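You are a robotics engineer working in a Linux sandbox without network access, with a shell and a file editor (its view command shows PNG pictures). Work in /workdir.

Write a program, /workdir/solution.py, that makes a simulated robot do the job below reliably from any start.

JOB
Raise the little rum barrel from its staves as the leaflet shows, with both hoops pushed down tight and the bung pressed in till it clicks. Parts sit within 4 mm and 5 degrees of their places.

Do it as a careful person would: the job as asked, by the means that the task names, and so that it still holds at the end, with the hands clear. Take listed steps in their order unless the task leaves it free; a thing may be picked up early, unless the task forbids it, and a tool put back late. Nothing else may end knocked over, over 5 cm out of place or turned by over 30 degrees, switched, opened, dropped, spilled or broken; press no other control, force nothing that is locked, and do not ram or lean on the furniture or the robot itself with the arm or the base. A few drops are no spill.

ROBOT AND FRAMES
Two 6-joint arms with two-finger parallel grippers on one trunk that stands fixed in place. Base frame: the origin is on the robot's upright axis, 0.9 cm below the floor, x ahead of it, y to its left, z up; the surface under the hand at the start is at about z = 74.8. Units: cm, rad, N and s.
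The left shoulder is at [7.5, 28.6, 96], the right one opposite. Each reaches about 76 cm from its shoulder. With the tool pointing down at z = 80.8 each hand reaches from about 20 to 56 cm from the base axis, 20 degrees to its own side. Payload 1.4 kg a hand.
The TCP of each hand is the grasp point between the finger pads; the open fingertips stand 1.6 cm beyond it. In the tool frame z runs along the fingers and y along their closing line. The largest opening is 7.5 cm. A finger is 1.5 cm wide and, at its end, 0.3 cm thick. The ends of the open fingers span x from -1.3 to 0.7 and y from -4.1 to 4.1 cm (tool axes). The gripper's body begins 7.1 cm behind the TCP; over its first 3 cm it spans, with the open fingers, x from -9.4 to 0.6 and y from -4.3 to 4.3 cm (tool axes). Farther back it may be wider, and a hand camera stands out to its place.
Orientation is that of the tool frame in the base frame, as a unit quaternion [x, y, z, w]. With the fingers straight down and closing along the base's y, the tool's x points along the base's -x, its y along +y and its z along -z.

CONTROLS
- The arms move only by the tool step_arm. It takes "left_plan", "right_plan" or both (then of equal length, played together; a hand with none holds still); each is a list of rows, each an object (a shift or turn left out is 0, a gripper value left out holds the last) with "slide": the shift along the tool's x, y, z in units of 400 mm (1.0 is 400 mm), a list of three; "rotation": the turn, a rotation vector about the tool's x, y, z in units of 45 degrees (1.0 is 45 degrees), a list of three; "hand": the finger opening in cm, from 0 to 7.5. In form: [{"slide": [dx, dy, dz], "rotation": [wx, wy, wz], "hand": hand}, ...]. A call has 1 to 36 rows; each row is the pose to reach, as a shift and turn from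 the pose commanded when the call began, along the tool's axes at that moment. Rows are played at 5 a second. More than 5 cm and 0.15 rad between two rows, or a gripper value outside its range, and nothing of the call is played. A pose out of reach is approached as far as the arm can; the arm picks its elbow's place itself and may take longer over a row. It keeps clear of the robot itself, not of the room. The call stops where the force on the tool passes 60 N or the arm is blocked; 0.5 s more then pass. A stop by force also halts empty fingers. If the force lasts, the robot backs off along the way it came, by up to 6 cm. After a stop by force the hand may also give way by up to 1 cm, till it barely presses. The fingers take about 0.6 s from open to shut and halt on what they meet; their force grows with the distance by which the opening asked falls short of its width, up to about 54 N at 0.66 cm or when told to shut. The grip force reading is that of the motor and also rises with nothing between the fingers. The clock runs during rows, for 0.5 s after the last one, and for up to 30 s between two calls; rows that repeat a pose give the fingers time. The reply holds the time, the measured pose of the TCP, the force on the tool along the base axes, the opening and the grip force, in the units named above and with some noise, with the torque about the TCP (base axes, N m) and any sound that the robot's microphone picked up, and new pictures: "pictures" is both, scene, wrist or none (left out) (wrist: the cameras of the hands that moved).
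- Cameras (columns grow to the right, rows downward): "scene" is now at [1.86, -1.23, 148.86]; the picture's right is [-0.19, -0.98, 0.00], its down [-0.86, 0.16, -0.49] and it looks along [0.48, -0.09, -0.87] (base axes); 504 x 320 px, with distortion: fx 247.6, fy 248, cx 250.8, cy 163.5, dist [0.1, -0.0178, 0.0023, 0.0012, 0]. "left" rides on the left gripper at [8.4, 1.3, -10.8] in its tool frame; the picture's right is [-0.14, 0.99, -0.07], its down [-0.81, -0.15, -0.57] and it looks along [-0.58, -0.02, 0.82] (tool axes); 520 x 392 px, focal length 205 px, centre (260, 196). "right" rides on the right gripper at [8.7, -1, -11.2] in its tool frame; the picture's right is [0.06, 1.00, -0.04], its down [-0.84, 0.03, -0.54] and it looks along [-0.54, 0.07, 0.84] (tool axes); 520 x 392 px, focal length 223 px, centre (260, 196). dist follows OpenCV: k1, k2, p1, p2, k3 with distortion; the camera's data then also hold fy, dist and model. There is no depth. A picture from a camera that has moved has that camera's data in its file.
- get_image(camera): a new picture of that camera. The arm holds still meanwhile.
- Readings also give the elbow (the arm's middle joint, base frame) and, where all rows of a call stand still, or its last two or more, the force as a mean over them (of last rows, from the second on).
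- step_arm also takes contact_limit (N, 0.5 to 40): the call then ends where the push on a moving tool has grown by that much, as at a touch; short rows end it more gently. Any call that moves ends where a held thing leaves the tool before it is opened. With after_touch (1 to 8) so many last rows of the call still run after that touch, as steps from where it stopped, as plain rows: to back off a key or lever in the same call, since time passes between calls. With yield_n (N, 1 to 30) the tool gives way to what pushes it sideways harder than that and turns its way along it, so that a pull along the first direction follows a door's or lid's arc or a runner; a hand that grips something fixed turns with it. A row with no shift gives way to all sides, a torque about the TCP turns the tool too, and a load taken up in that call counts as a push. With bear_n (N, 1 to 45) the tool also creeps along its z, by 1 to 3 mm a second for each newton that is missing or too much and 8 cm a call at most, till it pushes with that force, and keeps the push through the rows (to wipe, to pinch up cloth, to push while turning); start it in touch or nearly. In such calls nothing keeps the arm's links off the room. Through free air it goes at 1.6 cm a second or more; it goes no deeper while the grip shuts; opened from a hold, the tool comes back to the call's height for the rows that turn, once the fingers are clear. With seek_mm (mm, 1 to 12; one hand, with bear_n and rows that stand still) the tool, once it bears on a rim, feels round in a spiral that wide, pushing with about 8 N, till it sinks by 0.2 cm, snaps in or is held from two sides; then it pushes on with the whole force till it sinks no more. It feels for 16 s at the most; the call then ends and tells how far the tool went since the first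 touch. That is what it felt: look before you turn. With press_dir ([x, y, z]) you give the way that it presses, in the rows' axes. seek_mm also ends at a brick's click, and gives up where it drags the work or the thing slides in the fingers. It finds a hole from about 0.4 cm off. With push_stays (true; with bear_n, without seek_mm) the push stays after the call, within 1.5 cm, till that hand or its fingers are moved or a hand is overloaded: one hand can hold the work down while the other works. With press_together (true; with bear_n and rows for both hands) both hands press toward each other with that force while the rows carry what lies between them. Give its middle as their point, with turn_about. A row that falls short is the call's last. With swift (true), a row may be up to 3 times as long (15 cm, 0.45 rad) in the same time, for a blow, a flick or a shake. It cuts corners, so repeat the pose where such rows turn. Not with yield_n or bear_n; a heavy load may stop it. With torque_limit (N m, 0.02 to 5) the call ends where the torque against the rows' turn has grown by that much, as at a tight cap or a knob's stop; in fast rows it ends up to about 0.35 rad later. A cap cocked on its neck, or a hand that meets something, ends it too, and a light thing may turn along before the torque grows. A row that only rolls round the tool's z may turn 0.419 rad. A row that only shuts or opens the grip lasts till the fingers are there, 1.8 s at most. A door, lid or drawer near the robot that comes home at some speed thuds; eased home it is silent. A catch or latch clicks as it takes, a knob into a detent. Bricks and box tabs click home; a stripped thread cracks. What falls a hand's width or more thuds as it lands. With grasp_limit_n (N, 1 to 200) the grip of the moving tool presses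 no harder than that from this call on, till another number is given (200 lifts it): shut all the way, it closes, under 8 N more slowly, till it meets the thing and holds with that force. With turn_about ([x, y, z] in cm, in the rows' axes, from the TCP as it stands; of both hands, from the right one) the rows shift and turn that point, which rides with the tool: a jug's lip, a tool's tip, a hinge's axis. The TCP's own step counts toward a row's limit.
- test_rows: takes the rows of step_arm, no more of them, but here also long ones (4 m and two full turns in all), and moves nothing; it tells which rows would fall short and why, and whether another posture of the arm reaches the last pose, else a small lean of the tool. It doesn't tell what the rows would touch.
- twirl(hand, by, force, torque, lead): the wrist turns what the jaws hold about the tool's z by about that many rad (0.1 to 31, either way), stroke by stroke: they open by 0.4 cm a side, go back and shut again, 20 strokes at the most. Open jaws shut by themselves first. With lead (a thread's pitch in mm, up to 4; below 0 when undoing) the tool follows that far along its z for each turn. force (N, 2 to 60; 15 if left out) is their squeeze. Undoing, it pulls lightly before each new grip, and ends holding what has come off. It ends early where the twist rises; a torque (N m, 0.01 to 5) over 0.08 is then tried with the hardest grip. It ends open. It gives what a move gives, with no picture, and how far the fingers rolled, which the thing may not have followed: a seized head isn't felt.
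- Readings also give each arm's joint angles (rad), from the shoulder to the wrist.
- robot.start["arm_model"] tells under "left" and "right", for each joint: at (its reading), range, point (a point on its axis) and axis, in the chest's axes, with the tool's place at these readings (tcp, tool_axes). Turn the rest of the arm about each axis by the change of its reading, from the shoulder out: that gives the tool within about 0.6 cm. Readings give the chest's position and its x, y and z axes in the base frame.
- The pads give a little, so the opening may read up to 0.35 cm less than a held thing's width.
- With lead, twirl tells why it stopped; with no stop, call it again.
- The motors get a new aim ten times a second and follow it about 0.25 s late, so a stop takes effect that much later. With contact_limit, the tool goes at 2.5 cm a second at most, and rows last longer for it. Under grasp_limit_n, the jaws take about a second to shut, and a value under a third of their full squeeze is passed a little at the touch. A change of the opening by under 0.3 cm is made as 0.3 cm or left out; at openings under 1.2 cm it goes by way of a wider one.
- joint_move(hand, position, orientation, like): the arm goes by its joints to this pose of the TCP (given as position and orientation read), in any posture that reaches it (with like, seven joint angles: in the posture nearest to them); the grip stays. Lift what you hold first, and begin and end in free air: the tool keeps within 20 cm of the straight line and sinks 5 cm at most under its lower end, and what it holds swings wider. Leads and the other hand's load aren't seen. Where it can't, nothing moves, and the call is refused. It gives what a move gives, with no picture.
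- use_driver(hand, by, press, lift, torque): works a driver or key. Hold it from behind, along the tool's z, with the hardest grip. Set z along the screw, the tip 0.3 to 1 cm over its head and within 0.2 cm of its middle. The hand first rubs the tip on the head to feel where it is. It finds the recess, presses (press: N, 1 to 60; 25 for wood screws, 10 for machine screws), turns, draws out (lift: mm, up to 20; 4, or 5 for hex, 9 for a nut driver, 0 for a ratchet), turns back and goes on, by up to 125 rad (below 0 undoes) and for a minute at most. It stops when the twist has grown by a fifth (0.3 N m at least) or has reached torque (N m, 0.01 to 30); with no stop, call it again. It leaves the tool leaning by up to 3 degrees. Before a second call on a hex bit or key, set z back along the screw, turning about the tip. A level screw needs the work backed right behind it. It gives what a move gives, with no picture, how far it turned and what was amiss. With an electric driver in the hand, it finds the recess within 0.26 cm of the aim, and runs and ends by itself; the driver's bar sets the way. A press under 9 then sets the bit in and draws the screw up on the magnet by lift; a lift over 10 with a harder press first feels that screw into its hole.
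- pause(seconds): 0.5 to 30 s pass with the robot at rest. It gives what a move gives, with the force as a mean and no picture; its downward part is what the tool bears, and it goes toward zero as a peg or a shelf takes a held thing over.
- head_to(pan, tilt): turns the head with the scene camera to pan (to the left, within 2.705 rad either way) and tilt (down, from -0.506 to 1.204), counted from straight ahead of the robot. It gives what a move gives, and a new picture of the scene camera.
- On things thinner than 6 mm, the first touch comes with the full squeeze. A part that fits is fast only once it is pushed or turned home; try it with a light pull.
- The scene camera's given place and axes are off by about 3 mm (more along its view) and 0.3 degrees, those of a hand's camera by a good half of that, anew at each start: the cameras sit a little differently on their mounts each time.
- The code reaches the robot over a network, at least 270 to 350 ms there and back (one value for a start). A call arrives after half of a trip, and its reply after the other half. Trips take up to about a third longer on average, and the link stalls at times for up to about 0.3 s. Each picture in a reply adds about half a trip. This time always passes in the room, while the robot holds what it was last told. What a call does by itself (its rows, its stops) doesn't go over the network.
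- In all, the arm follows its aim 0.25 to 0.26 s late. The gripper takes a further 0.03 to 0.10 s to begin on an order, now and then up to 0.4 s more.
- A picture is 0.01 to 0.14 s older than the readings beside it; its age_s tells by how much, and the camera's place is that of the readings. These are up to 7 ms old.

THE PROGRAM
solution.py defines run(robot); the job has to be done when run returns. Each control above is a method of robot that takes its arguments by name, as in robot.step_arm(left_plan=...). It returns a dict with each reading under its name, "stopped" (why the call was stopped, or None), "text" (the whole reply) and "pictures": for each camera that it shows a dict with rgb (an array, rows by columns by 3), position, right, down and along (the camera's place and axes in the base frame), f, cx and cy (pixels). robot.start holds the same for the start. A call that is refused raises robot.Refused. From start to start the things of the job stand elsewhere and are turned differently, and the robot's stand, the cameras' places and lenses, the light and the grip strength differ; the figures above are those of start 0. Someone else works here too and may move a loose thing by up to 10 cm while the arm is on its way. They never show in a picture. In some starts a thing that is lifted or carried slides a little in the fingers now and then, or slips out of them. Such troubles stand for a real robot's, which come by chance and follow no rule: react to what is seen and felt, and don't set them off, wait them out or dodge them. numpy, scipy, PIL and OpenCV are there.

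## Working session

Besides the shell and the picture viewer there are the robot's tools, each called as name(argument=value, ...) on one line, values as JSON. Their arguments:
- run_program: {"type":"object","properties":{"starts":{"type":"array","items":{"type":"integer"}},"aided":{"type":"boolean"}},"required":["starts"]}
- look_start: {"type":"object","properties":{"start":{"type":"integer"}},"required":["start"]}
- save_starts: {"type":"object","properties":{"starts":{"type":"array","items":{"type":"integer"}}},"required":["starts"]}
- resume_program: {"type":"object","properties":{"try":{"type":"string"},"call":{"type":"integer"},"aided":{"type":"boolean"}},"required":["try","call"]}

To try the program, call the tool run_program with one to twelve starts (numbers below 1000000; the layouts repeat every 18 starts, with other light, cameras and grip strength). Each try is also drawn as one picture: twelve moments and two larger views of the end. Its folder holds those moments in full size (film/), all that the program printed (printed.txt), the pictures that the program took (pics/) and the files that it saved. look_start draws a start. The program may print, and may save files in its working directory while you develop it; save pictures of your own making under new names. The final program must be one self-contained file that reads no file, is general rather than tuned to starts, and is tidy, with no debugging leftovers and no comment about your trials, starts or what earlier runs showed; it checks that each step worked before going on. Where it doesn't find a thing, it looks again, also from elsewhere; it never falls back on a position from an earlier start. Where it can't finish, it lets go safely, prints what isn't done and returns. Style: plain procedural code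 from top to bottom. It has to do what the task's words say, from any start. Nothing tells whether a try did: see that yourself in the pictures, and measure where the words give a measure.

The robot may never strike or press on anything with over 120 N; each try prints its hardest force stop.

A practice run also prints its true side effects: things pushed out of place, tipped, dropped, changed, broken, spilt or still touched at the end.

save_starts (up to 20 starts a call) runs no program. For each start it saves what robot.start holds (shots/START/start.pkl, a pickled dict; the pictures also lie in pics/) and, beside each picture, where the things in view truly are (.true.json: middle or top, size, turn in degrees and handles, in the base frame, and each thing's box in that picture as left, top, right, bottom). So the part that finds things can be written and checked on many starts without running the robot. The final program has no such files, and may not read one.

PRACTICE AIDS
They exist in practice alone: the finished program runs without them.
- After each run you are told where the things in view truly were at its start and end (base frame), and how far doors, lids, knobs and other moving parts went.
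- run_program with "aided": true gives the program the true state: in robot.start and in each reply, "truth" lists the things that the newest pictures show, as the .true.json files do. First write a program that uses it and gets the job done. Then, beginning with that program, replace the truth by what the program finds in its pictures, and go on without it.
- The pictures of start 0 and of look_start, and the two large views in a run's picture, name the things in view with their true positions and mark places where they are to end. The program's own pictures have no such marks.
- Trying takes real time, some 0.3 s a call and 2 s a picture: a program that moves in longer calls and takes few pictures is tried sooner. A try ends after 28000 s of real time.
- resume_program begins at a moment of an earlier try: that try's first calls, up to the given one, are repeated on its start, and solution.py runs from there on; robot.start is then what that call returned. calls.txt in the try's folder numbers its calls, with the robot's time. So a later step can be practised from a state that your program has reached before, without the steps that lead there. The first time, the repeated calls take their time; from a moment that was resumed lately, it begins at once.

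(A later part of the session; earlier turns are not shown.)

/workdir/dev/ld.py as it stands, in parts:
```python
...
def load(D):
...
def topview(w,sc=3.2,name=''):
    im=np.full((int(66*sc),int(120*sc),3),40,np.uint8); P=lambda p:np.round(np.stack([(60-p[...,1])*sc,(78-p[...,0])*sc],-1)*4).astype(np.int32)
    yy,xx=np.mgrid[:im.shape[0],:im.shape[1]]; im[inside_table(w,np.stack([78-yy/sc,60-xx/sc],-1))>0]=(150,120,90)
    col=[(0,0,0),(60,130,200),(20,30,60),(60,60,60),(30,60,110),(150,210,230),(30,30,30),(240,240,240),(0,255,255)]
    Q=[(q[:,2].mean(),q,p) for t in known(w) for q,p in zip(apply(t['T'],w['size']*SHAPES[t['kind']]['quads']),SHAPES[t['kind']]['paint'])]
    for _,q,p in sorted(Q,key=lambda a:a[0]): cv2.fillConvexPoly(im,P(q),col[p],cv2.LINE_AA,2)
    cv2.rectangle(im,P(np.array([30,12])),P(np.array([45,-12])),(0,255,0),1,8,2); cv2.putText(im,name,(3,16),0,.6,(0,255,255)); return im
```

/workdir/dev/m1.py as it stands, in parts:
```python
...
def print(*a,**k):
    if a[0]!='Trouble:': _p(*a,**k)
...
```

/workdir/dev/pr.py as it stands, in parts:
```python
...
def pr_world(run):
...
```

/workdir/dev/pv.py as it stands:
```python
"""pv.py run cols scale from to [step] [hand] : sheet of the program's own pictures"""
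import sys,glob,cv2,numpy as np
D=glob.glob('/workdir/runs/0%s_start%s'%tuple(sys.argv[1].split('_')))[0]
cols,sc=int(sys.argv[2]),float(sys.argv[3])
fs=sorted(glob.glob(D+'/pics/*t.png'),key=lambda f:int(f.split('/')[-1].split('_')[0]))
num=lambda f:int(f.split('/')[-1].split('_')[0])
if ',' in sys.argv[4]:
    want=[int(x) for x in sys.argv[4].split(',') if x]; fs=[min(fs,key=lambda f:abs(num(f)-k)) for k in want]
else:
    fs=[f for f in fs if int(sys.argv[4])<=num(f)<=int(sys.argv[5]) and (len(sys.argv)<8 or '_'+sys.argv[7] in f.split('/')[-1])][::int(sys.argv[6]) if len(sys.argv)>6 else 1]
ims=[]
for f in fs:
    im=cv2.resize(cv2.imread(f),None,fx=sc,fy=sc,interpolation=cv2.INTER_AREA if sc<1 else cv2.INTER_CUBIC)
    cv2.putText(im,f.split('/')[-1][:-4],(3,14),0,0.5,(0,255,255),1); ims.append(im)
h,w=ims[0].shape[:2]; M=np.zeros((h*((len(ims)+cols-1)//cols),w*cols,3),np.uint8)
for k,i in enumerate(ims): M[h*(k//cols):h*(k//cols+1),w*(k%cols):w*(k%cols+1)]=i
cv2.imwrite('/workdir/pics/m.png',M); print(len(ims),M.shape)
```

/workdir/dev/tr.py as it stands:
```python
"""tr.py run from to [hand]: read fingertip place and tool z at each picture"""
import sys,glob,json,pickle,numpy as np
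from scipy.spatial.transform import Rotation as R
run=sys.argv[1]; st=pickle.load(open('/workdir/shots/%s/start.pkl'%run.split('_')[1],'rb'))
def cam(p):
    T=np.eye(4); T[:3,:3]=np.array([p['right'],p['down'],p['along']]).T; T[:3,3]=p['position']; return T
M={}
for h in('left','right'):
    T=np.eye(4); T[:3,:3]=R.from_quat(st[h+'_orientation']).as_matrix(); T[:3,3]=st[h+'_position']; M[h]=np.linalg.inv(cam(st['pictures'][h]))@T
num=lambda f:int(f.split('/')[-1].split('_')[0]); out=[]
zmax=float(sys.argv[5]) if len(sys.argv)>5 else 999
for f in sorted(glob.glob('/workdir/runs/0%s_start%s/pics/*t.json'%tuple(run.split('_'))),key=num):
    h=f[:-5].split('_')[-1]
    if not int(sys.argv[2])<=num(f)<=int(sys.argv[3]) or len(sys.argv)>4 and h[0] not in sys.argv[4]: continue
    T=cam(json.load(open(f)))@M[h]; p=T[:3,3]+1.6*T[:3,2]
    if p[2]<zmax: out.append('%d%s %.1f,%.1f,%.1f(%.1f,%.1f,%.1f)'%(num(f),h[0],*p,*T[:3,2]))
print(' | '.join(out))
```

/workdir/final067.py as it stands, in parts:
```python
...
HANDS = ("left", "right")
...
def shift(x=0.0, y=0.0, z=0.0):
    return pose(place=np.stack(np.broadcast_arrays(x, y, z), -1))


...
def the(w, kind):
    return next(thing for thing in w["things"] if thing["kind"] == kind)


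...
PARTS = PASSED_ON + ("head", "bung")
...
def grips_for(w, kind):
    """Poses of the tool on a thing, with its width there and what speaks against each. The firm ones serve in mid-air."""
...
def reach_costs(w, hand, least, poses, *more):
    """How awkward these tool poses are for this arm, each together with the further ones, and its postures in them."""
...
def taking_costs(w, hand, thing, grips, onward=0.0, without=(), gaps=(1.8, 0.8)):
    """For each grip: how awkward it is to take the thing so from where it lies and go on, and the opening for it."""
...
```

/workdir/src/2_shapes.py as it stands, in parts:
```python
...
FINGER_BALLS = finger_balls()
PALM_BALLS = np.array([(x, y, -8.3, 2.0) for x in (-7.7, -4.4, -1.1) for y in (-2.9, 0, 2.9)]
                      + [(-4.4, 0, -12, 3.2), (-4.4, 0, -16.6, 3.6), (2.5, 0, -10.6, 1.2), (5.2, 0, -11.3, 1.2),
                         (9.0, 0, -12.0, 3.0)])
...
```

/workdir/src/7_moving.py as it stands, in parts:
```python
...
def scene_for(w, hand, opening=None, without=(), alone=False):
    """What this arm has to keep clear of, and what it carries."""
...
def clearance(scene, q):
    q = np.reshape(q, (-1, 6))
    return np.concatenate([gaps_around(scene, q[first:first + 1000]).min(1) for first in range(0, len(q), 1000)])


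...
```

View /workdir/runs/067_start188/film.png

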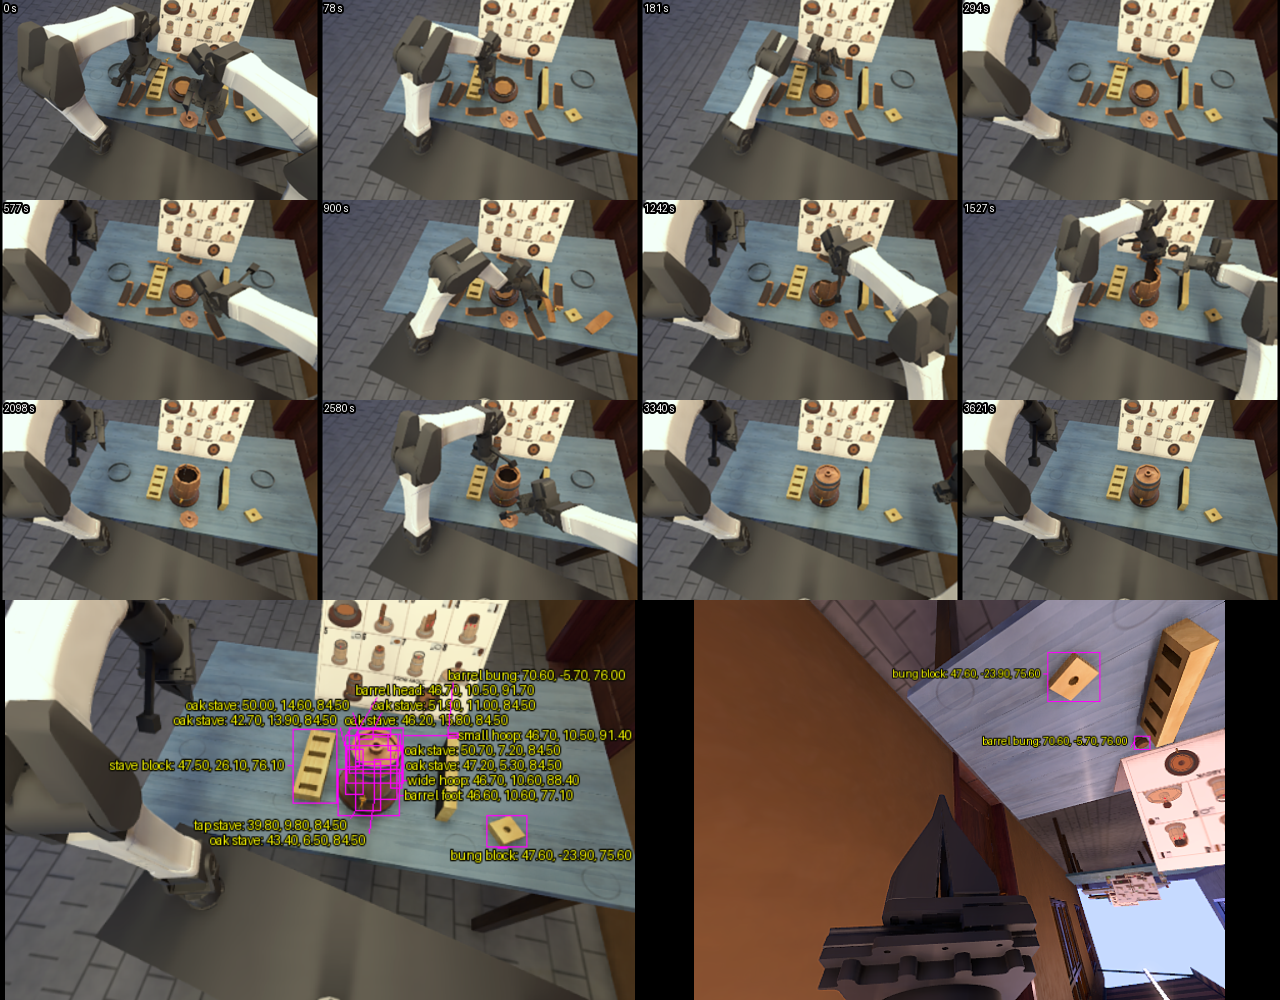

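```bash
cd /workdir; cat src/7_moving.py
```

```text
# ---------------------------------------------------------------- keeping clear of things

AIR = np.array([1.7, 1.6, 2.8, 1.8, 1.6])      # gaps kept on the way from place to place; the last is from the table's edge
PARKED = np.array([-0.45, -0.1, 1.6, 1.2, 1.57, 0])
DRAWN_IN = np.array([0.3, 0.25, 2.25, 0.95, 1.57, 0])
JOINT_WEIGHT = np.array([1.5, 1.5, 1.2, 0.8, 0.7, 0.5])
BALL_MARGIN = np.r_[np.tile(np.interp(FINGER_BALLS[:, 2], [-7, -1], [0.4, 0]), 2), [0.4] * len(PALM_BALLS), [1.0] * 10]
CAMERA_BALL = len(BALL_MARGIN) - 11
LIGHT_SQUEEZE, HALF_SQUEEZE, FULL_SQUEEZE = 7, 25, 200


def hull(w, thing):
    """Points on a thing's skin and edges, with a berth around the tap and the leaflet."""
    shape = SHAPES[thing["kind"]]
    berth = (0.5 * np.isin(shape["paint"], [BRASS, PAPER])[:, None] * shape["normal"])[shape["skin face"]]
    return apply(thing["T"], w["size"] * np.r_[shape["skin"] + berth, shape["edge"][shape["crease"]]])


def scene_for(w, hand, opening=None, without=(), alone=False):
    """What this arm has to keep clear of, and what it carries."""
    arm, other = w["arms"][hand], w["arms"][OTHER[hand]]
    points = [hull(w, thing) for thing in known(w, arm["held"], other["held"] if alone else None, *without)]
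    points = np.concatenate(points + [np.zeros((1, 3))])
    scene = {"hand": hand, "opening": arm["opening"] if opening is None else opening, "load": np.zeros((0, 3)),
             "points": cKDTree(points, balanced_tree=False), "floor": w["table"], "misread": joint_errors(w, hand, DRAWN_IN),
             "other": None if alone else arm_balls(OTHER[hand], joints(w, OTHER[hand]), other["opening"])}
    return carrying(w, scene, arm["held"], arm["grip"]) if arm["held"] else scene


def carrying(w, scene, thing, in_hand):
    points = SHAPES[thing["kind"]]["edge"]
    return scene | {"load": apply(in_hand, w["size"] * points[np.linspace(0, len(points) - 1, 90).astype(int)])}


def body_gaps(points):
    """How far these points are from the room that the robot keeps for its own body: chest plate, mast and shoulders."""
    x, y, z = np.moveaxis(points, -1, 0)
    beyond = np.array([[x - 16, x - 10, np.hypot(x - 6, abs(y) - 30) - 5.5], [z - 88, abs(y) - 11, z - 100]]).clip(0)
    return np.hypot(*beyond).min(0)


def gaps_around(scene, q):
    """For each posture: how far the arm is from the things and from all else, then the same for its load, up to 3 cm."""
    centres, radii = arm_balls(scene["hand"], q, scene["opening"])
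    load, upper_arm = apply(tool_pose(scene["hand"], q), scene["load"]), centres[:, -2]
    centres, radii = np.concatenate([centres, load], 1), np.r_[radii + BALL_MARGIN, np.zeros(load.shape[1])]
    things, rest = np.zeros(centres.shape[:2]), centres[..., 2] - scene["floor"]
    as_read = np.concatenate([arm_balls(scene["hand"], q - scene["misread"], scene["opening"] + 2.5)[0], load], 1)
    rest = np.minimum(rest, body_gaps(np.array([centres + 1.5 * EX, as_read])).min(0))
    rest[:, CAMERA_BALL] = np.minimum(rest[:, CAMERA_BALL], norm(centres[:, CAMERA_BALL] - upper_arm) - 4)
    for group, reach in ((radii < 1, 4), (radii >= 1, 9)):
        things[:, group] = scene["points"].query(centres[:, group], eps=0.03, distance_upper_bound=reach)[0]
    if scene["other"]:
        apart = cdist(centres.reshape(-1, 3), scene["other"][0]) - scene["other"][1]
        rest = np.minimum(rest, apart.min(1).reshape(rest.shape))
    return np.concatenate([part.min(-1, initial=3.0)
                           for part in np.split(np.array([things, rest]) - radii, [len(BALL_MARGIN)], -1)]).T


def clearance(scene, q):
    q = np.reshape(q, (-1, 6))
    return np.concatenate([gaps_around(scene, q[first:first + 1000]).min(1) for first in range(0, len(q), 1000)])


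def joint_line(start, goal, step):
    return np.linspace(start, goal, int(norm((goal - start) * JOINT_WEIGHT) / step) + 2)


def tool_line(start, goal, step):
    change = difference(goal, start)
    shares = np.linspace(0, 1, int(max(norm(change[3:]), 15 * norm(change[:3])) / step) + 2)[1:]
    return np.array([nudged(start, share * change) for share in shares])


def plan_route(w, scene, start, goal):
    """Postures that lead from start to goal through free air, with any load kept over the table."""
    def air(q):
        load = apply(tool_pose(scene["hand"], q), scene["load"])
        inside = inside_table(w, load.mean(1)) - 1 if len(scene["load"]) else np.full(len(q), 3.0)
        return np.c_[gaps_around(scene, q), inside]

    def passable(q):
        away = [end.min() + care * (end - end.min()) + 4 * norm((q - at) * JOINT_WEIGHT)[:, None]
                for end, at in zip(ends, (start, goal))]
        return (air(q) >= np.minimum(np.minimum(*away), 0.4 + care * (AIR - 0.4))).all(1)

    ends, trees = air(np.array([start, goal])) - 0.15, ([[start]], [[goal]])       # each entry of a tree is a route from that end
    for round_number in range(70):
        care = np.interp(round_number, [12, 60], [1, 0])
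        tips = [np.array([route[-1] for route in tree]) for tree in trees]
        apart = cdist(tips[0] * JOINT_WEIGHT, tips[1] * JOINT_WEIGHT)
        for _ in range(min(round_number * 3 + 1, 6)):
            drawn = apart + w["dice"].uniform(0, 9, (len(apart), 1)) + w["dice"].uniform(0, 9, len(apart.T))
            a, b = np.unravel_index(drawn.argmin(), apart.shape)
            if passable(joint_line(tips[0][a], tips[1][b], 0.04)).all():
                route, short = trees[0][a] + trees[1][b][::-1], [0]
                while short[-1] < len(route) - 1:
                    short.append(next(k for k in range(len(route) - 1, 0, -1)
                                      if k == short[-1] + 1 or passable(joint_line(route[short[-1]], route[k], 0.04)).all()))
                return [route[k] for k in short]
        for tree, tip in zip(trees, tips):
            roots, ways = w["dice"].choice(tip, 30), w["dice"].normal([0, -0.5, 0, 0, 0, 0], 1 / JOINT_WEIGHT, (30, 6))
            aims = (roots + ways * w["dice"].uniform(0.05, 0.7, (30, 1))).clip(JOINT_LOW + 0.15, JOINT_HIGH - 0.15)
            nearest = cdist(aims * JOINT_WEIGHT, tip * JOINT_WEIGHT).argmin(1)
            step = (aims - tip[nearest]) / np.maximum(norm((aims - tip[nearest]) * JOINT_WEIGHT) / 0.4, 1)[:, None]
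            lines = tip[nearest] + np.linspace(0.1, 1, 10)[:, None, None] * step
            free = passable(lines.reshape(-1, 6)).reshape(10, -1).cumprod(0).sum(0)
            tree.extend([tree[nearest[k]] + [lines[free[k] - 2, k]] for k in np.flatnonzero(free > 1)])
    raise RuntimeError("no free way for the %s arm" % scene["hand"])


def postures(w, hand, poses):
    """True joint angles for these tool poses, and how far the motors then are from their stops."""
    q = joints_for(hand, poses)
    made_up = q - joints_for(hand, shift(*-root_shift(w, hand)) @ poses)
    read = q - w["arms"][hand]["errors"][:6] - made_up / np.maximum(abs(made_up).max(-1, keepdims=True) / MOST_MADE_UP, 1)
    return q, np.minimum(joint_room(read), joint_room(q + [0, 0, 0.1, 0, 0, 0]))


# ---------------------------------------------------------------- moving and looking

def play_rows(w, hand, commands, opening=None, **manner):
    arm = w["arms"][hand]
    rows = [{"slide": (step[:3, 3] / 40).tolist(), "rotation": (Rotation.from_matrix(step[:3, :3]).as_rotvec() / EIGHTH).tolist()}
            for step in inverse(arm["command"]) @ commands]
    if opening is not None:
        rows[0]["hand"] = float(np.clip(opening, 0, 7.5))
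    reply = w["robot"].step_arm(**{hand + "_plan": rows}, **manner)
    note_readings(w, reply)
    DEV['cmd'] = commands[-1]; dev_reply(w, hand, reply)  # DEV
    short = "out of reach" in reply["text"]
    arm.update(command=commands[-1], adrift=arm["adrift"] or short)
    if reply["stopped"] or short and not (arm["push"].any() or set_command(w, hand, commands[-1])):
        arm.update(command=read_pose(reply, hand), adrift=True, push=0 * EZ)
        set_command(w, hand, arm["command"])
        check_hold(w, hand)
        raise RuntimeError("the %s arm was stopped: %s" % (hand, reply["stopped"] or "out of reach"))


def strain(w, hand, q, push):
    """How far the soft joints' commands have to lead them, to push so with the fingertips or with a held thing."""
    arm, T = w["arms"][hand], tool_pose(hand, q)
    if arm["held"]:
        return (push + WEIGHTS[arm["held"]["kind"]] * EZ) @ jacobian(hand, q, (T @ arm["grip"])[:3, 3])[3:] / STIFFNESS
    return push @ jacobian(hand, q, apply(T, FINGERTIP * EZ))[3:] / STIFFNESS


def follow(w, hand, path, opening=None, push=0 * EZ):
    """Goes through these true postures, leading each joint by what friction, load and push hold back."""
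    arm = w["arms"][hand]
    at, way, lead, commands = arm["read"], arm["way"], np.zeros(6), [arm["command"]]
    errors = joint_errors(w, hand, at)
    for q, arm["push"] in zip(path, np.linspace(arm["push"] * push.any(), push, len(path) + 1)[1:]):
        errors = joint_errors(w, hand, q - joint_errors(w, hand, q - errors, way), way)
        way, lead = np.clip(way + (q - errors - at) / 0.003, -1, 1), np.clip(lead + 2.5 * (q - errors - at), -LAG, LAG)
        at = q - errors
        motors = np.clip(at + lead + strain(w, hand, q, arm["push"]), JOINT_LOW - 0.02, JOINT_HIGH + 0.02)
        commands.extend(tool_line(commands[-1], tool_pose(hand, motors), 2.1))
    arm["aim"] = at  # DEV
    for first in range(1, len(commands), 36):
        play_rows(w, hand, commands[first:first + 36], opening)


def glide(w, hand, *poses, step=0.7, push=0 * EZ):
    """Moves the tool along straight lines through these poses."""
    line = np.concatenate([tool_line(a, b, step) for a, b in zip((tool(w, hand),) + poses, poses)])
    path, room = postures(w, hand, np.repeat(line, 1 + push.any() * 4 // len(line), 0))
    if room.min() < -0.05:
        raise RuntimeError("out of the %s arm's reach" % hand)
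    follow(w, hand, path, push=push)


def bear(w, hand, push, *poses):
    """Pushes with this force while the tool passes over these poses, at whatever height it has got to."""
    sunk = tool(w, hand)[2, 3] - poses[0][2, 3]
    glide(w, hand, *shift(0, 0, sunk) @ poses, step=0.3, push=push)


def push_down(w, hand, T, force):
    """Pushes down at this pose. What would take too long a lead of the joints, the robot's own pressing adds,
    along the way in which the soft arm has to be led for a straight push."""
    arm, q = w["arms"][hand], joints(w, hand)
    give = strain(w, hand, q, -EZ) - strain(w, hand, q, 0 * EZ)
    if not arm["adrift"] or not arm["push"].any():
        bear(w, hand, -min(force, 0.24 / abs(give).max(), 13 / norm(jacobian(hand, q, T[:3, 3])[3:] @ give)) * EZ, T)
    aim, missing = arm["command"], force + arm["push"][2]
    if missing > 2 or arm["adrift"]:
        turn, way = np.split(difference(tool_pose(hand, joints_for(hand, aim) + give), aim), 2)
        arm.update(adrift=True, push=-force * EZ)
        say("  creep", unit(way), np.degrees(missing * turn))  # DEV
        play_rows(w, hand, [nudged(aim, np.r_[share * missing * turn, 0, 0, 0]) for share in np.linspace(0.1, 3, 30).clip(max=1)],
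                  bear_n=float(np.clip(-unit(way)[2] * force, 1, 45)), push_stays=True,
                  press_dir=(unit(way) @ aim[:3, :3]).tolist())


def ease_off(w, hand):
    """Ends a push, with the tool staying where it is."""
    w["arms"][hand]["push"] = 0 * EZ
    if not set_command(w, hand, tool_pose(hand, w["arms"][hand]["read"])):
        glide(w, hand, tool(w, hand))


def travel(w, hand, goal, opening=None):
    """Takes the arm to a posture through free air."""
    arm = w["arms"][hand]
    scene = scene_for(w, hand, max(opening or 0, arm["opening"]))
    route = plan_route(w, scene, joints(w, hand), goal)
    path = np.concatenate([joint_line(a, b, 0.075) for a, b in zip(route, route[1:])])
    arm["trim"] = np.zeros(3)
    follow(w, hand, path, opening)
    if abs(arm["read"] - joints_for(hand, arm["command"])).max() > 0.12:
        ease_off(w, hand)
        raise RuntimeError("the %s arm was held up on its way" % hand)
    set_command(w, hand, arm["command"])
    check_hold(w, hand)


def set_command(w, hand, T):
    """Gives the arm an absolute aim, from which later rows are counted."""
    try:
        reply = w["robot"].joint_move(hand=hand, position=T[:3, 3].tolist(),
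                                      orientation=Rotation.from_matrix(T[:3, :3]).as_quat().tolist())
    except w["robot"].Refused as refusal:
        print("refused", refusal)  # DEV
        return False
    note_readings(w, reply)
    w["arms"][hand].update(command=read_pose(reply, hand) if reply["stopped"] else T, adrift=bool(reply["stopped"]))
    return not reply["stopped"]


def set_fingers(w, hand, opening, squeeze=FULL_SQUEEZE):
    play_rows(w, hand, [w["arms"][hand]["command"]] * 2, opening, grasp_limit_n=squeeze)


def check_hold(w, hand):
    arm = w["arms"][hand]
    if arm["held"] and arm["opening"] < min(arm["width"] / 4, 0.3):
        thing, arm["held"] = arm["held"], None
        lose(thing)
        raise RuntimeError("the %s slipped out of the %s hand" % (thing["kind"], hand))


def picture(w, hand):
    reply = w["robot"].get_image(camera=hand)
    note_readings(w, reply)
    return new_view(w, hand, reply["pictures"][hand]) | {"call": DEV["n"]}  # DEV
    return new_view(w, hand, reply["pictures"][hand])


def look(w, *hands, reaches=(8, 4, 2)):
    """Takes pictures with these hands and corrects all beliefs by them."""
    views = [picture(w, hand) for hand in hands]
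    for thing in known(w):
        forget(w, thing["terms"], np.repeat([0.015, 0.12] if holder(w, thing) else [0.002, 0.02], 3), 1.0)
    fit_world(w, views, reaches, PLAY / 4, 42)
    dev_look(w, views)  # DEV
    return views


def viewpoints(w, hand, point, distances, slopes):
    """Postures in which this hand's camera has the point in the free part of its picture, and the cameras' poses."""
    bearing, slope, distance, roll, aside = grid(np.arange(0, 6.2, 0.35), slopes, distances, np.arange(0, 6.2, 0.4),
                                                 [-0.35, 0, 0.35])
    cameras = (shift(*point) @ spin(EZ, bearing) @ spin(EY, np.pi / 2 + slope) @ shift(0, 0, -distance) @ spin(EZ, roll)
               @ spin(EY, aside) @ spin(EX, -0.33))
    q, room = postures(w, hand, cameras @ inverse(mount(w, hand)))
    return q[room > 0.08], cameras[room > 0.08]


def first_clear(scene, q, cost, air):
    """The cheapest of these postures that has so much air around it."""
    order = np.argsort(cost)[:1500]
    for first in range(0, len(order), 50):
        clear = clearance(scene, q[order[first:first + 50]]) >= air
        if clear.any():
            return q[order[first + clear.argmax()]]
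    return None


def watch(w, hand, point, working, facing=0 * EX):
    """Takes this hand to where its camera sees the point while the other arm is in the working postures."""
    centres, radii = arm_balls(OTHER[hand], working, 4)
    centres, radii = centres[:, radii > 1].reshape(-1, 3), np.tile(radii[radii > 1], len(working))
    q, cameras = viewpoints(w, hand, point, (20, 24, 29, 35), (0.35, 0.6, 0.85))
    sight = cameras[:, :3, 3] - point
    hidden = sum((cdist(point + share * sight, centres) < radii + 1).any(1) for share in (0.3, 0.45, 0.6, 0.8))
    alike = abs(unit(sight) @ unit((tool_pose(OTHER[hand], working[-1]) @ mount(w, OTHER[hand]))[:3, 3] - point))
    cost = norm(sight) / 12 + 2 * hidden + alike - 0.8 * unit(sight) @ facing + 0.15 * norm((q - joints(w, hand)) * JOINT_WEIGHT)
    scene = scene_for(w, hand)
    scene["other"] = (np.r_[scene["other"][0], centres, [point]], np.r_[scene["other"][1], radii + 2, 7])
    best = first_clear(scene, q, cost, 2.5)
    travel(w, hand, PARKED if best is None else best)
```

```bash
cd /workdir; cat > /tmp/b188.py <<'E'
exec(open('/workdir/dev/pr.py').read())
w,V=pr_world('67_188')
b=the(w,'bung'); blocks=[t for t in w['things'] if t['kind']=='stave block']; leaf=[the(w,'leaflet')]
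parts=[t for t in w['things'] if t['kind'] in PARTS and t is not b]
G=grips_for(w,'bung')
for name,wo in (('none',[]),('parts',parts),('+blocks',parts+blocks),('+leaf',parts+leaf),('all',parts+blocks+leaf)):
    for h in HANDS:
        c,o=taking_costs(w,h,b,G,0,wo); k=c.argmin(); print(name,h,np.isfinite(c).sum(),round(c.min(),2),(b['T']@G['T'][k])[:3,2],(b['T']@G['T'][k])[:3,1])
for h in HANDS:
    P=b['T']@G['T']; c,q=reach_costs(w,h,0.02,P); ok=np.isfinite(c)
    c2,_=reach_costs(w,h,0.02,P,P@shift(0,0,-5),shift(-1,0,3)@P); ok2=np.isfinite(c2)
    print(h,ok.sum(),ok2.sum())
    for name,wo in (('parts',parts),('+b',parts+[b]),('+b+blocks',parts+blocks+[b]),('+b+leaf',parts+leaf+[b])):
        sc=scene_for(w,h,3.3,wo,alone=True); a=clearance(sc,q[ok]); o=np.argsort(-a)[:3]
        print(' ',name,a[o],P[ok][o][:,:3,2].round(2).tolist(),ok2[ok][o])
cv2.imwrite('/workdir/pics/m.png',topview(w,7))
print(FINGER_BALLS,PALM_BALLS)
E
python /tmp/b188.py; sed -n 1,90p runs/067_start183/calls.txt | awk '{printf "%s:%s:%s ",$1,$2,substr($4,1,4)}'; python dev/tr.py 67_183 36 140 lr 95
```

```text
none left 0 inf [ 0.53 -0.01 -0.85] [-0. -1.  0.]
none right 1 8.25 [ 0.62  0.25 -0.75] [0.69 0.29 0.67]
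parts left 0 inf [ 0.53 -0.01 -0.85] [-0. -1.  0.]
parts right 1 8.25 [ 0.62  0.25 -0.75] [0.69 0.29 0.67]
+blocks left 0 inf [ 0.53 -0.01 -0.85] [-0. -1.  0.]
+blocks right 27 6.38 [ 0.72  0.07 -0.69] [-0.49 -0.65 -0.58]
+leaf left 0 inf [ 0.53 -0.01 -0.85] [-0. -1.  0.]
+leaf right 1 8.25 [ 0.62  0.25 -0.75] [0.69 0.29 0.67]
all left 0 inf [ 0.53 -0.01 -0.85] [-0. -1.  0.]
all right 27 6.38 [ 0.72  0.07 -0.69] [-0.49 -0.65 -0.58]
left 52 52
  parts [-1.33 -1.41 -1.92] [[0.51, -0.73, -0.46], [0.6, -0.66, -0.46], [0.75, -0.48, -0.46]] [ True  True  True]
  +b [-1.33 -1.41 -1.92] [[0.51, -0.73, -0.46], [0.6, -0.66, -0.46], [0.75, -0.48, -0.46]] [ True  True  True]
  +b+blocks [-0.97 -0.98 -0.99] [[0.64, -0.59, -0.5], [0.71, -0.5, -0.5], [0.83, -0.26, -0.5]] [ True  True  True]
  +b+leaf [-1.33 -1.41 -1.92] [[0.51, -0.73, -0.46], [0.6, -0.66, -0.46], [0.75, -0.48, -0.46]] [ True  True  True]
right 260 260
  parts [0.12 0.1  0.07] [[0.62, 0.25, -0.75], [0.57, 0.45, -0.69], [0.6, 0.35, -0.72]] [ True  True  True]
  +b [0.12 0.1  0.07] [[0.62, 0.25, -0.75], [0.57, 0.45, -0.69], [0.6, 0.35, -0.72]] [ True  True  True]
  +b+blocks [0.21 0.2  0.2 ] [[0.57, 0.27, -0.78], [0.6, 0.19, -0.78], [0.57, 0.27, -0.78]] [ True  True  True]
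  +b+leaf [0.12 0.1  0.07] [[0.62, 0.25, -0.75], [0.57, 0.45, -0.69], [0.6, 0.35, -0.72]] [ True  True  True]
[[-0.56  0.15  1.45  0.15]
 [-0.07  0.15  1.45  0.15]
 [ 0.41  0.15  1.45  0.15]
 [-0.95  0.15  0.9   0.15]
 [-0.24  0.15  0.9   0.15]
 [ 0.46  0.15  0.9   0.15]
 [-1.33  0.2   0.3   0.2 ]
 [-0.73  0.2   0.3   0.2 ]
 [-0.13  0.2   0.3   0.2 ]
 [ 0.47  0.2   0.3   0.2 ]
 [-1.75  0.26 -0.4   0.26]
 [-1.02  0.26 -0.4   0.26]
 [-0.29  0.26 -0.4   0.26]
 [ 0.44  0.26 -0.4   0.26]
 [-2.19  0.34 -1.2   0.34]
 [-1.34  0.34 -1.2   0.34]
 [-0.49  0.34 -1.2   0.34]
 [ 0.36  0.34 -1.2   0.34]
 [-2.58  0.53 -2.1   0.53]
 [-1.66  0.53 -2.1   0.53]
 [-0.73  0.53 -2.1   0.53]
 [ 0.2   0.53 -2.1   0.53]
 [-3.04  0.77 -3.2   0.77]
 [-1.53  0.77 -3.2   0.77]
 [-0.01  0.77 -3.2   0.77]
 [-3.54  1.03 -4.4   1.03]
 [-1.89  1.03 -4.4   1.03]
 [-0.24  1.03 -4.4   1.03]
 [-4.41  1.16 -5.8   1.16]
 [-2.35  1.16 -5.8   1.16]
 [-0.29  1.16 -5.8   1.16]
 [-8.2   1.2  -6.9   1.2 ]] [[ -7.7  -2.9  -8.3   2. ]
 [ -7.7   0.   -8.3   2. ]
 [ -7.7   2.9  -8.3   2. ]
 [ -4.4  -2.9  -8.3   2. ]
 [ -4.4   0.   -8.3   2. ]
 [ -4.4   2.9  -8.3   2. ]
 [ -1.1  -2.9  -8.3   2. ]
 [ -1.1   0.   -8.3   2. ]
 [ -1.1   2.9  -8.3   2. ]
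 [ -4.4   0.  -12.    3.2]
 [ -4.4   0.  -16.6   3.6]
 [  2.5   0.  -10.6   1.2]
 [  5.2   0.  -11.3   1.2]
 [  9.    0.  -12.    3. ]]
1:1.7:join 2:3.4:join 3:5.3:join 4:5.8:get_ 5:7.9:join 6:8.3:get_ 7:10.4:join 8:10.8:get_ 9:12.9:join 10:13.3:get_ 11:15.3:join 12:15.7:get_ 13:17.4:join 14:17.8:get_ 15:19.4:join 16:19.8:get_ 17:21.4:join 18:21.8:get_ 19:23.6:join 20:24.0:get_ 21:26.1:join 22:26.5:get_ 23:28.8:join 24:29.2:get_ 25:31.3:join 26:31.7:get_ 27:33.8:join 28:34.1:get_ 29:36.1:join 30:36.6:get_ 31:38.4:join 32:38.7:get_ 33:40.3:join 34:40.7:get_ 35:42.3:join 36:42.7:get_ 37:44.5:join 38:44.9:get_ 39:82.4:step 40:83.5:join 41:84.0:get_ 42:86.3:step 43:86.7:get_ 44:88.6:step 45:89.0:get_ 46:91.6:step 47:92.9:step 48:96.8:step 49:98.4:step 50:98.8:get_ 51:100.6:step 52:101.0:get_ 53:103.2:step 54:104.5:step 55:105.6:join 56:106.9:step 57:108.3:step 58:109.8:step 59:110.8:step 60:112.0:join 61:113.9:step 62:121.8:step 63:122.9:join 64:137.0:step 65:138.0:step 66:139.1:join 67:139.5:get_ 68:148.0:step 69:149.2:step 70:150.2:join 71:155.0:step 72:156.1:join 73:156.5:get_ 74:161.4:step 75:162.5:join 76:162.9:get_ 77:170.0:step 78:171.1:join 79:171.5:get_ 80:177.3:step 81:178.4:join 82:178.8:get_ 83:185.9:step 84:187.0:join 85:187.3:get_ 86:190.8:step 87:191.9:join 88:192.3:get_ 89:196.8:step 90:198.0:join 50r 44.3,-1.8,83.4(0.3,0.3,-0.9) | 52r 45.0,-1.3,80.6(0.3,0.3,-0.9) | 55r 45.5,-0.8,78.7(0.3,0.3,-0.9) | 61r 41.5,-1.2,79.0(0.3,0.4,-0.9) | 63r 41.0,-1.3,79.0(0.3,0.4,-0.9) | 82l 46.5,-1.1,83.6(-0.4,-0.8,-0.5) | 115l 30.3,-2.3,94.0(0.4,-0.3,-0.9)
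```

View /workdir/pics/m.png

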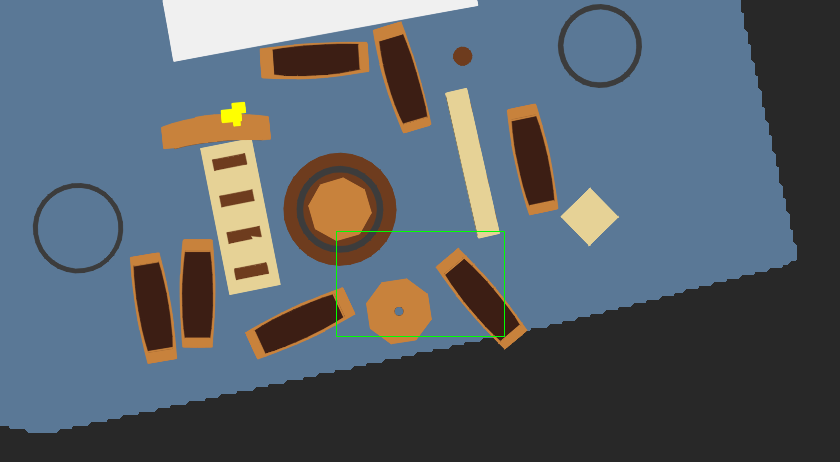

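```bash
cd /workdir; cmp solution.py final067.py && echo same; python dev/pv.py 67_183 3 0.9 50,52,55,61,63,82; cp pics/m.png pics/m183.png; sed -n 250,330p src/8_taking.py
```

```text
same
6 (706, 1404, 3)
    thing["tries"] += 1
    approach(w, hand, thing, grips["T"][number], opening)
    if grips["slide"][number]:
        start = thing["T"] @ grips["T"][number]
        glide(w, hand, shift(*grips["slide"][number] * unit(start[:3, 2] * [1, 1, 0])) @ start, step=0.4)
    close_on(w, hand, thing, grips, number)
    lift(w, hand, 6)
    thing["tries"] = 0
    w["missed"].pop()
    inspect(w, thing, hand)
    if thing["support"] - chance_fit(thing) < 0.62:
        watch(w, OTHER[hand], thing["T"][:3, 3], joints(w, hand)[None])
        inspect(w, thing, *HANDS)


def chance_fit(thing):
    """How much support a wrong pose may gain by chance, with so few of a thing's edge points in view."""
    return 1.25 / np.sqrt(thing["shown"] + 1)


def relocate(w, thing, guesses, *eyes):
    """Finds a thing that may have jumped to near any of these poses, the likeliest first.
    The less of a held thing is in view, the better any pose but the first has to fit."""
    views, found = [picture(w, hand) for hand in eyes], []
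    others = [other for other in known(w, thing, the(w, "leaflet")) if any(in_sight(view, other, 42) for view in views)]
    for T in guesses:
        guess = {"kind": thing["kind"], "T": T}
        share = settle(w, views, guess, others, (14, 8, 4, 2), ANY_WAY / 2)
        found.append((share - bool(found and holder(w, thing)) * chance_fit(guess), guess["T"]))
        share, T = max(found, key=lambda pair: pair[0])
        if share > 0.85 - 0.004 * len(found):
            break
    say("  inspect", len(found), found[0][0], share, difference(T, thing["T"]))  # DEV
    put(w, thing, T if share > 0.5 else thing["T"], [0.04] * 3 + [0.3] * 3)
    fit_world(w, views, (6, 4, 2), PLAY / 4, 42)
    dev_look(w, views)  # DEV
    return views


def slipped(w, thing):
    """Poses that a held thing may have got to by sliding or turning in the fingers, since the last look or since it was taken."""
    hand = holder(w, thing)
    starts = [w["arms"][hand]["grip"], w["arms"][hand]["meant"]] * 50
    scales = np.interp(np.arange(100), [0, 15, 45, 100], [0, 1.5, 1.5, 3.5])
    slips = w["dice"].normal(0, [0.12, 0.2, 0.06, 0.5, 0.1, 0.5], (100, 6)) * scales[:, None]
    return [tool(w, hand) @ nudged(pose(), slip) @ start for slip, start in zip(slips, starts)]


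def inspect(w, thing, *eyes):
    """Finds how a held thing sits in the hand."""
    study_staves(w, relocate(w, thing, slipped(w, thing), *eyes), [thing])


def lift(w, hand, height):
    """Raises the tool, and draws it in where the arm is too short for that."""
    start = tool(w, hand)
    inward = unit((arm_root(hand) - start[:3, 3]) * [1, 1, 0])
    poses = shift(*np.transpose(height * (EZ + np.arange(0, 1, 0.1)[:, None] * inward))) @ start
    glide(w, hand, poses[np.minimum(postures(w, hand, poses)[1], 0.02).argmax()])
    check_hold(w, hand)


def park(w, hand):
    if norm(joints(w, hand) - PARKED) > 0.3:
        travel(w, hand, PARKED)


def crowding(many, one):
    """For each of many grips on a thing: how much that gripper and one in the other grip are in each other's way."""
    balls = np.r_[PALM_BALLS, [(0, 0, 0.6, 1), (-0.8, 0, -1.4, 1.7), (-2, 0, -4.4, 2.8)]]
    gaps = (cdist(apply(many, balls[:, :3]).reshape(-1, 3), apply(one, balls[:, :3])) - balls[:, 3]).min(1)
    gaps = (gaps.reshape(len(many), -1) - balls[:, 3]).min(1)
    return np.where(gaps > 1, 2 / gaps.clip(1, 4), np.inf)


def meeting_poses(w, count):
    return pose(Rotation.random(count, random_state=w["dice"]).as_matrix(),
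                w["dice"].uniform([26, -20, w["table"] + 10], [48, 20, w["table"] + 34], (count, 3)))


def passing_costs(w, grips, held):
```

View /workdir/pics/m183.png

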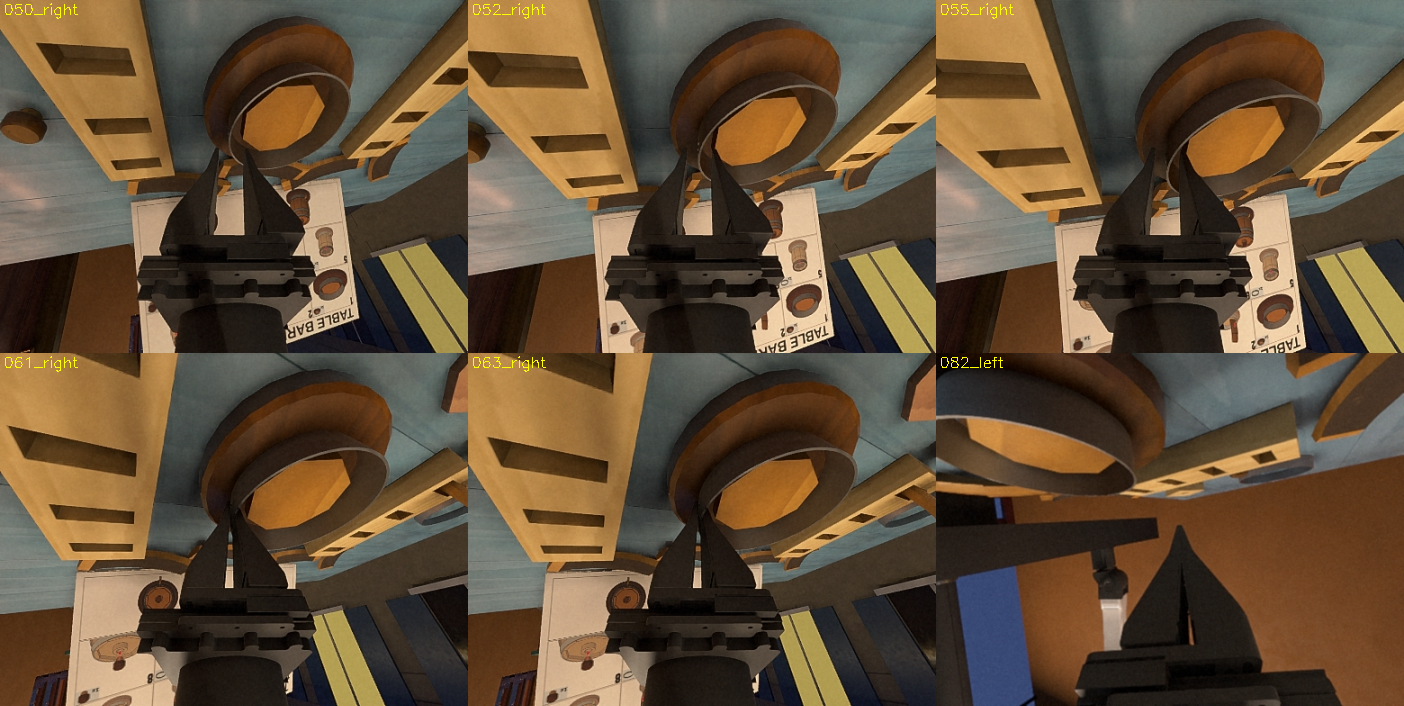

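save_starts(starts=[182,187])

```text
shots/182: start.pkl, pics/000_scene.true.json, pics/000_right.true.json, pics/000_left.true.json
shots/187: start.pkl, pics/000_scene.true.json, pics/000_right.true.json, pics/000_left.true.json
```

```bash
cd /workdir; ls runs | tail -30 | tr '\n' ' '; cat > solution.py <<'E'
def show(r):
    print(r.get("clock"), {k: r[k] for k in r if k.startswith("right_") and k[6:] in ("position", "wrist_force", "opening", "grasp_force")})
    print([t for t in r.get("truth", []) if t["name"] == "barrel foot"])
def run(robot):
    show(robot.start)
    print(robot.start["text"][-300:])
    show(robot.get_image(camera="right"))
    show(robot.pause(seconds=3))
    show(robot.get_image(camera="right"))
E
for s in 182 187 188 190; do python - <<E
import json,glob
T={}
for f in glob.glob('shots/$s/pics/*.true.json'):
    J=json.load(open(f)); J=J if isinstance(J,list) else J.get('things',J)
    for t in J: T[t['name']]=t
print($s,[(k,T[k].get('size')) for k in ('barrel foot','wide hoop') if k in T])
E
done
```

```text
--
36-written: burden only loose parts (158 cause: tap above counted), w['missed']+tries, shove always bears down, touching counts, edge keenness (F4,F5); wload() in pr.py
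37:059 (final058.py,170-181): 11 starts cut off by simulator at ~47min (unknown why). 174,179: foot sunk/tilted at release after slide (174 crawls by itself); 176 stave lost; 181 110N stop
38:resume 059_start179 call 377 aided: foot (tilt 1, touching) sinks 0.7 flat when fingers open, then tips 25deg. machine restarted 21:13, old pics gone
39:064: foot sinks when DROPPED from tilt (1 of 2), 0/25 flat releases. fix: slide without lifting + press flat + slacken (lay_flat). bench: cat final.py dev/x0.py /tmp/x1.py, resume 059_start179@377
40-066 bench ok; 067 = final067.py (press_flat, half squeeze first) on 182-193
059_start170 059_start171 059_start172 059_start173 059_start174 059_start175 059_start176 059_start177 059_start178 059_start179 059_start180 059_start181 061_start179 062_start179 063_start179 064_start179 065_start179 066_start179 067_start182 067_start183 067_start184 067_start185 067_start186 067_start187 067_start188 067_start189 067_start190 067_start191 067_start192 067_start193 182 [('barrel foot', [16.8, 16.8, 5.2]), ('wide hoop', [13.5, 13.5, 1.8])]
187 [('barrel foot', [15.7, 15.7, 4.9]), ('wide hoop', [12.6, 12.6, 1.7])]
188 [('barrel foot', [16.0, 16.0, 4.9]), ('wide hoop', [12.8, 12.8, 1.7])]
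190 [('barrel foot', [16.4, 16.4, 5.1]), ('wide hoop', [13.2, 13.2, 1.8])]
```

resume_program(try="067_start183", call=57, aided=true)

```text
start 183: the program ran to its end; ended at 114 s after 3 calls; force stops 0; side effects: cask foot is still touched; picture: runs/070_start183/film.png
truly, at the start (base frame, cm): barrel foot middle [45.2, 3.3, 76.9], turned 6.0 degrees; tap stave middle [31.6, 22.2, 82.9], turned -89.0 degrees; oak stave middle [22.5, 21.7, 75.6], turned 93.0 degrees; oak stave middle [57.3, 33.4, 75.6], turned -56.0 degrees; oak stave middle [59.4, 18.7, 75.5], turned 30.0 degrees; oak stave middle [24.2, -1.7, 75.5], turned 27.0 degrees; oak stave middle [25.1, -13.2, 75.6], turned -149.0 degrees; oak stave middle [57.0, 5.9, 75.5], turned 173.0 degrees; oak stave middle [59.7, -7.6, 75.6], turned 162.0 degrees; wide hoop middle [50.0, -34.1, 75.3], turned 28.0 degrees; small hoop middle [36.1, 41.3, 75.1], turned -139.0 degrees; barrel head middle [25.2, 11.4, 75.6], turned -67.0 degrees; barrel bung middle [46.7, -20.2, 75.8], turned -70.0 degrees; stave block middle [43.2, -12.5, 75.9], turned -89.0 degrees; bung block middle [33.5, -29.3, 75.5], turned -59.0 degrees; stave block middle [42.3, 22.5, 75.9], turned -88.0 degrees
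truly, at the end (base frame, cm): barrel foot middle [39.3, 2.1, 77.0], turned 20.0 degrees; tap stave middle [31.6, 22.2, 82.9], turned -89.0 degrees; oak stave middle [22.5, 21.7, 75.6], turned 93.0 degrees; oak stave middle [57.3, 33.4, 75.6], turned -56.0 degrees; oak stave middle [59.4, 18.7, 75.5], turned 30.0 degrees; oak stave middle [24.2, -1.7, 75.5], turned 27.0 degrees; oak stave middle [25.1, -13.2, 75.6], turned -149.0 degrees; oak stave middle [57.0, 5.9, 75.5], turned 173.0 degrees; oak stave middle [59.7, -7.6, 75.6], turned 162.0 degrees; wide hoop middle [50.0, -34.1, 75.3], turned 28.0 degrees; small hoop middle [36.1, 41.3, 75.1], turned -139.0 degrees; barrel head middle [25.2, 11.4, 75.6], turned -67.0 degrees; barrel bung middle [46.7, -20.2, 75.8], turned -70.0 degrees; stave block middle [43.2, -12.5, 75.9], turned -89.0 degrees; stave block middle [42.3, 22.5, 75.9], turned -88.0 degrees; bung block middle [33.5, -29.3, 75.5], turned -59.0 degrees
108.3 {'right_position': [40.72, -2.15, 80.41], 'right_wrist_force': [-0.4, 0.2, -0.9], 'right_opening': 0.34, 'right_grasp_force': 5.8}
[{'name': 'barrel foot', 'centre': [39.3, 2.1, 77.0], 'size': [16.4, 16.4, 5.1], 'yaw': 20.0, 'tilt': 1, 'foot_top_z': [74.3, 79.7]}]
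5.8
right_joint angles: [0.607, 0.592, 0.0, 1.824, 0.26, 1.464, 0.3]
right_elbow: [19.7, -20.39, 117.91]
right joints allow a turn about the tool's z of: [1.745, -2.443]
chest position: [-0.0, 0.01, 95.99]
chest axes: [[1.0, 0.0, 0.0], [0.0, 1.0, 0.0], [0.0, 0.0, 1.0]]
head pan, tilt: [0.136, 1.108]
None {}
[{'name': 'barrel foot', 'centre': [39.3, 2.1, 77.0], 'size': [16.4, 16.4, 5.1], 'yaw': 20.0, 'tilt': 1, 'foot_top_z': [74.3, 79.7]}]
112.8 {'right_position': [40.72, -2.15, 80.41], 'right_wrist_force': [-0.3, 0.0, -1.2], 'right_opening': 0.34, 'right_grasp_force': 5.4}
[{'name': 'barrel foot', 'centre': [39.3, 2.1, 77.0], 'size': [16.4, 16.4, 5.1], 'yaw': 20.0, 'tilt': 1, 'foot_top_z': [74.3, 79.7]}]
None {}
[{'name': 'barrel foot', 'centre': [39.3, 2.1, 77.0], 'size': [16.4, 16.4, 5.1], 'yaw': 20.0, 'tilt': 1, 'foot_top_z': [74.3, 79.7]}]
```

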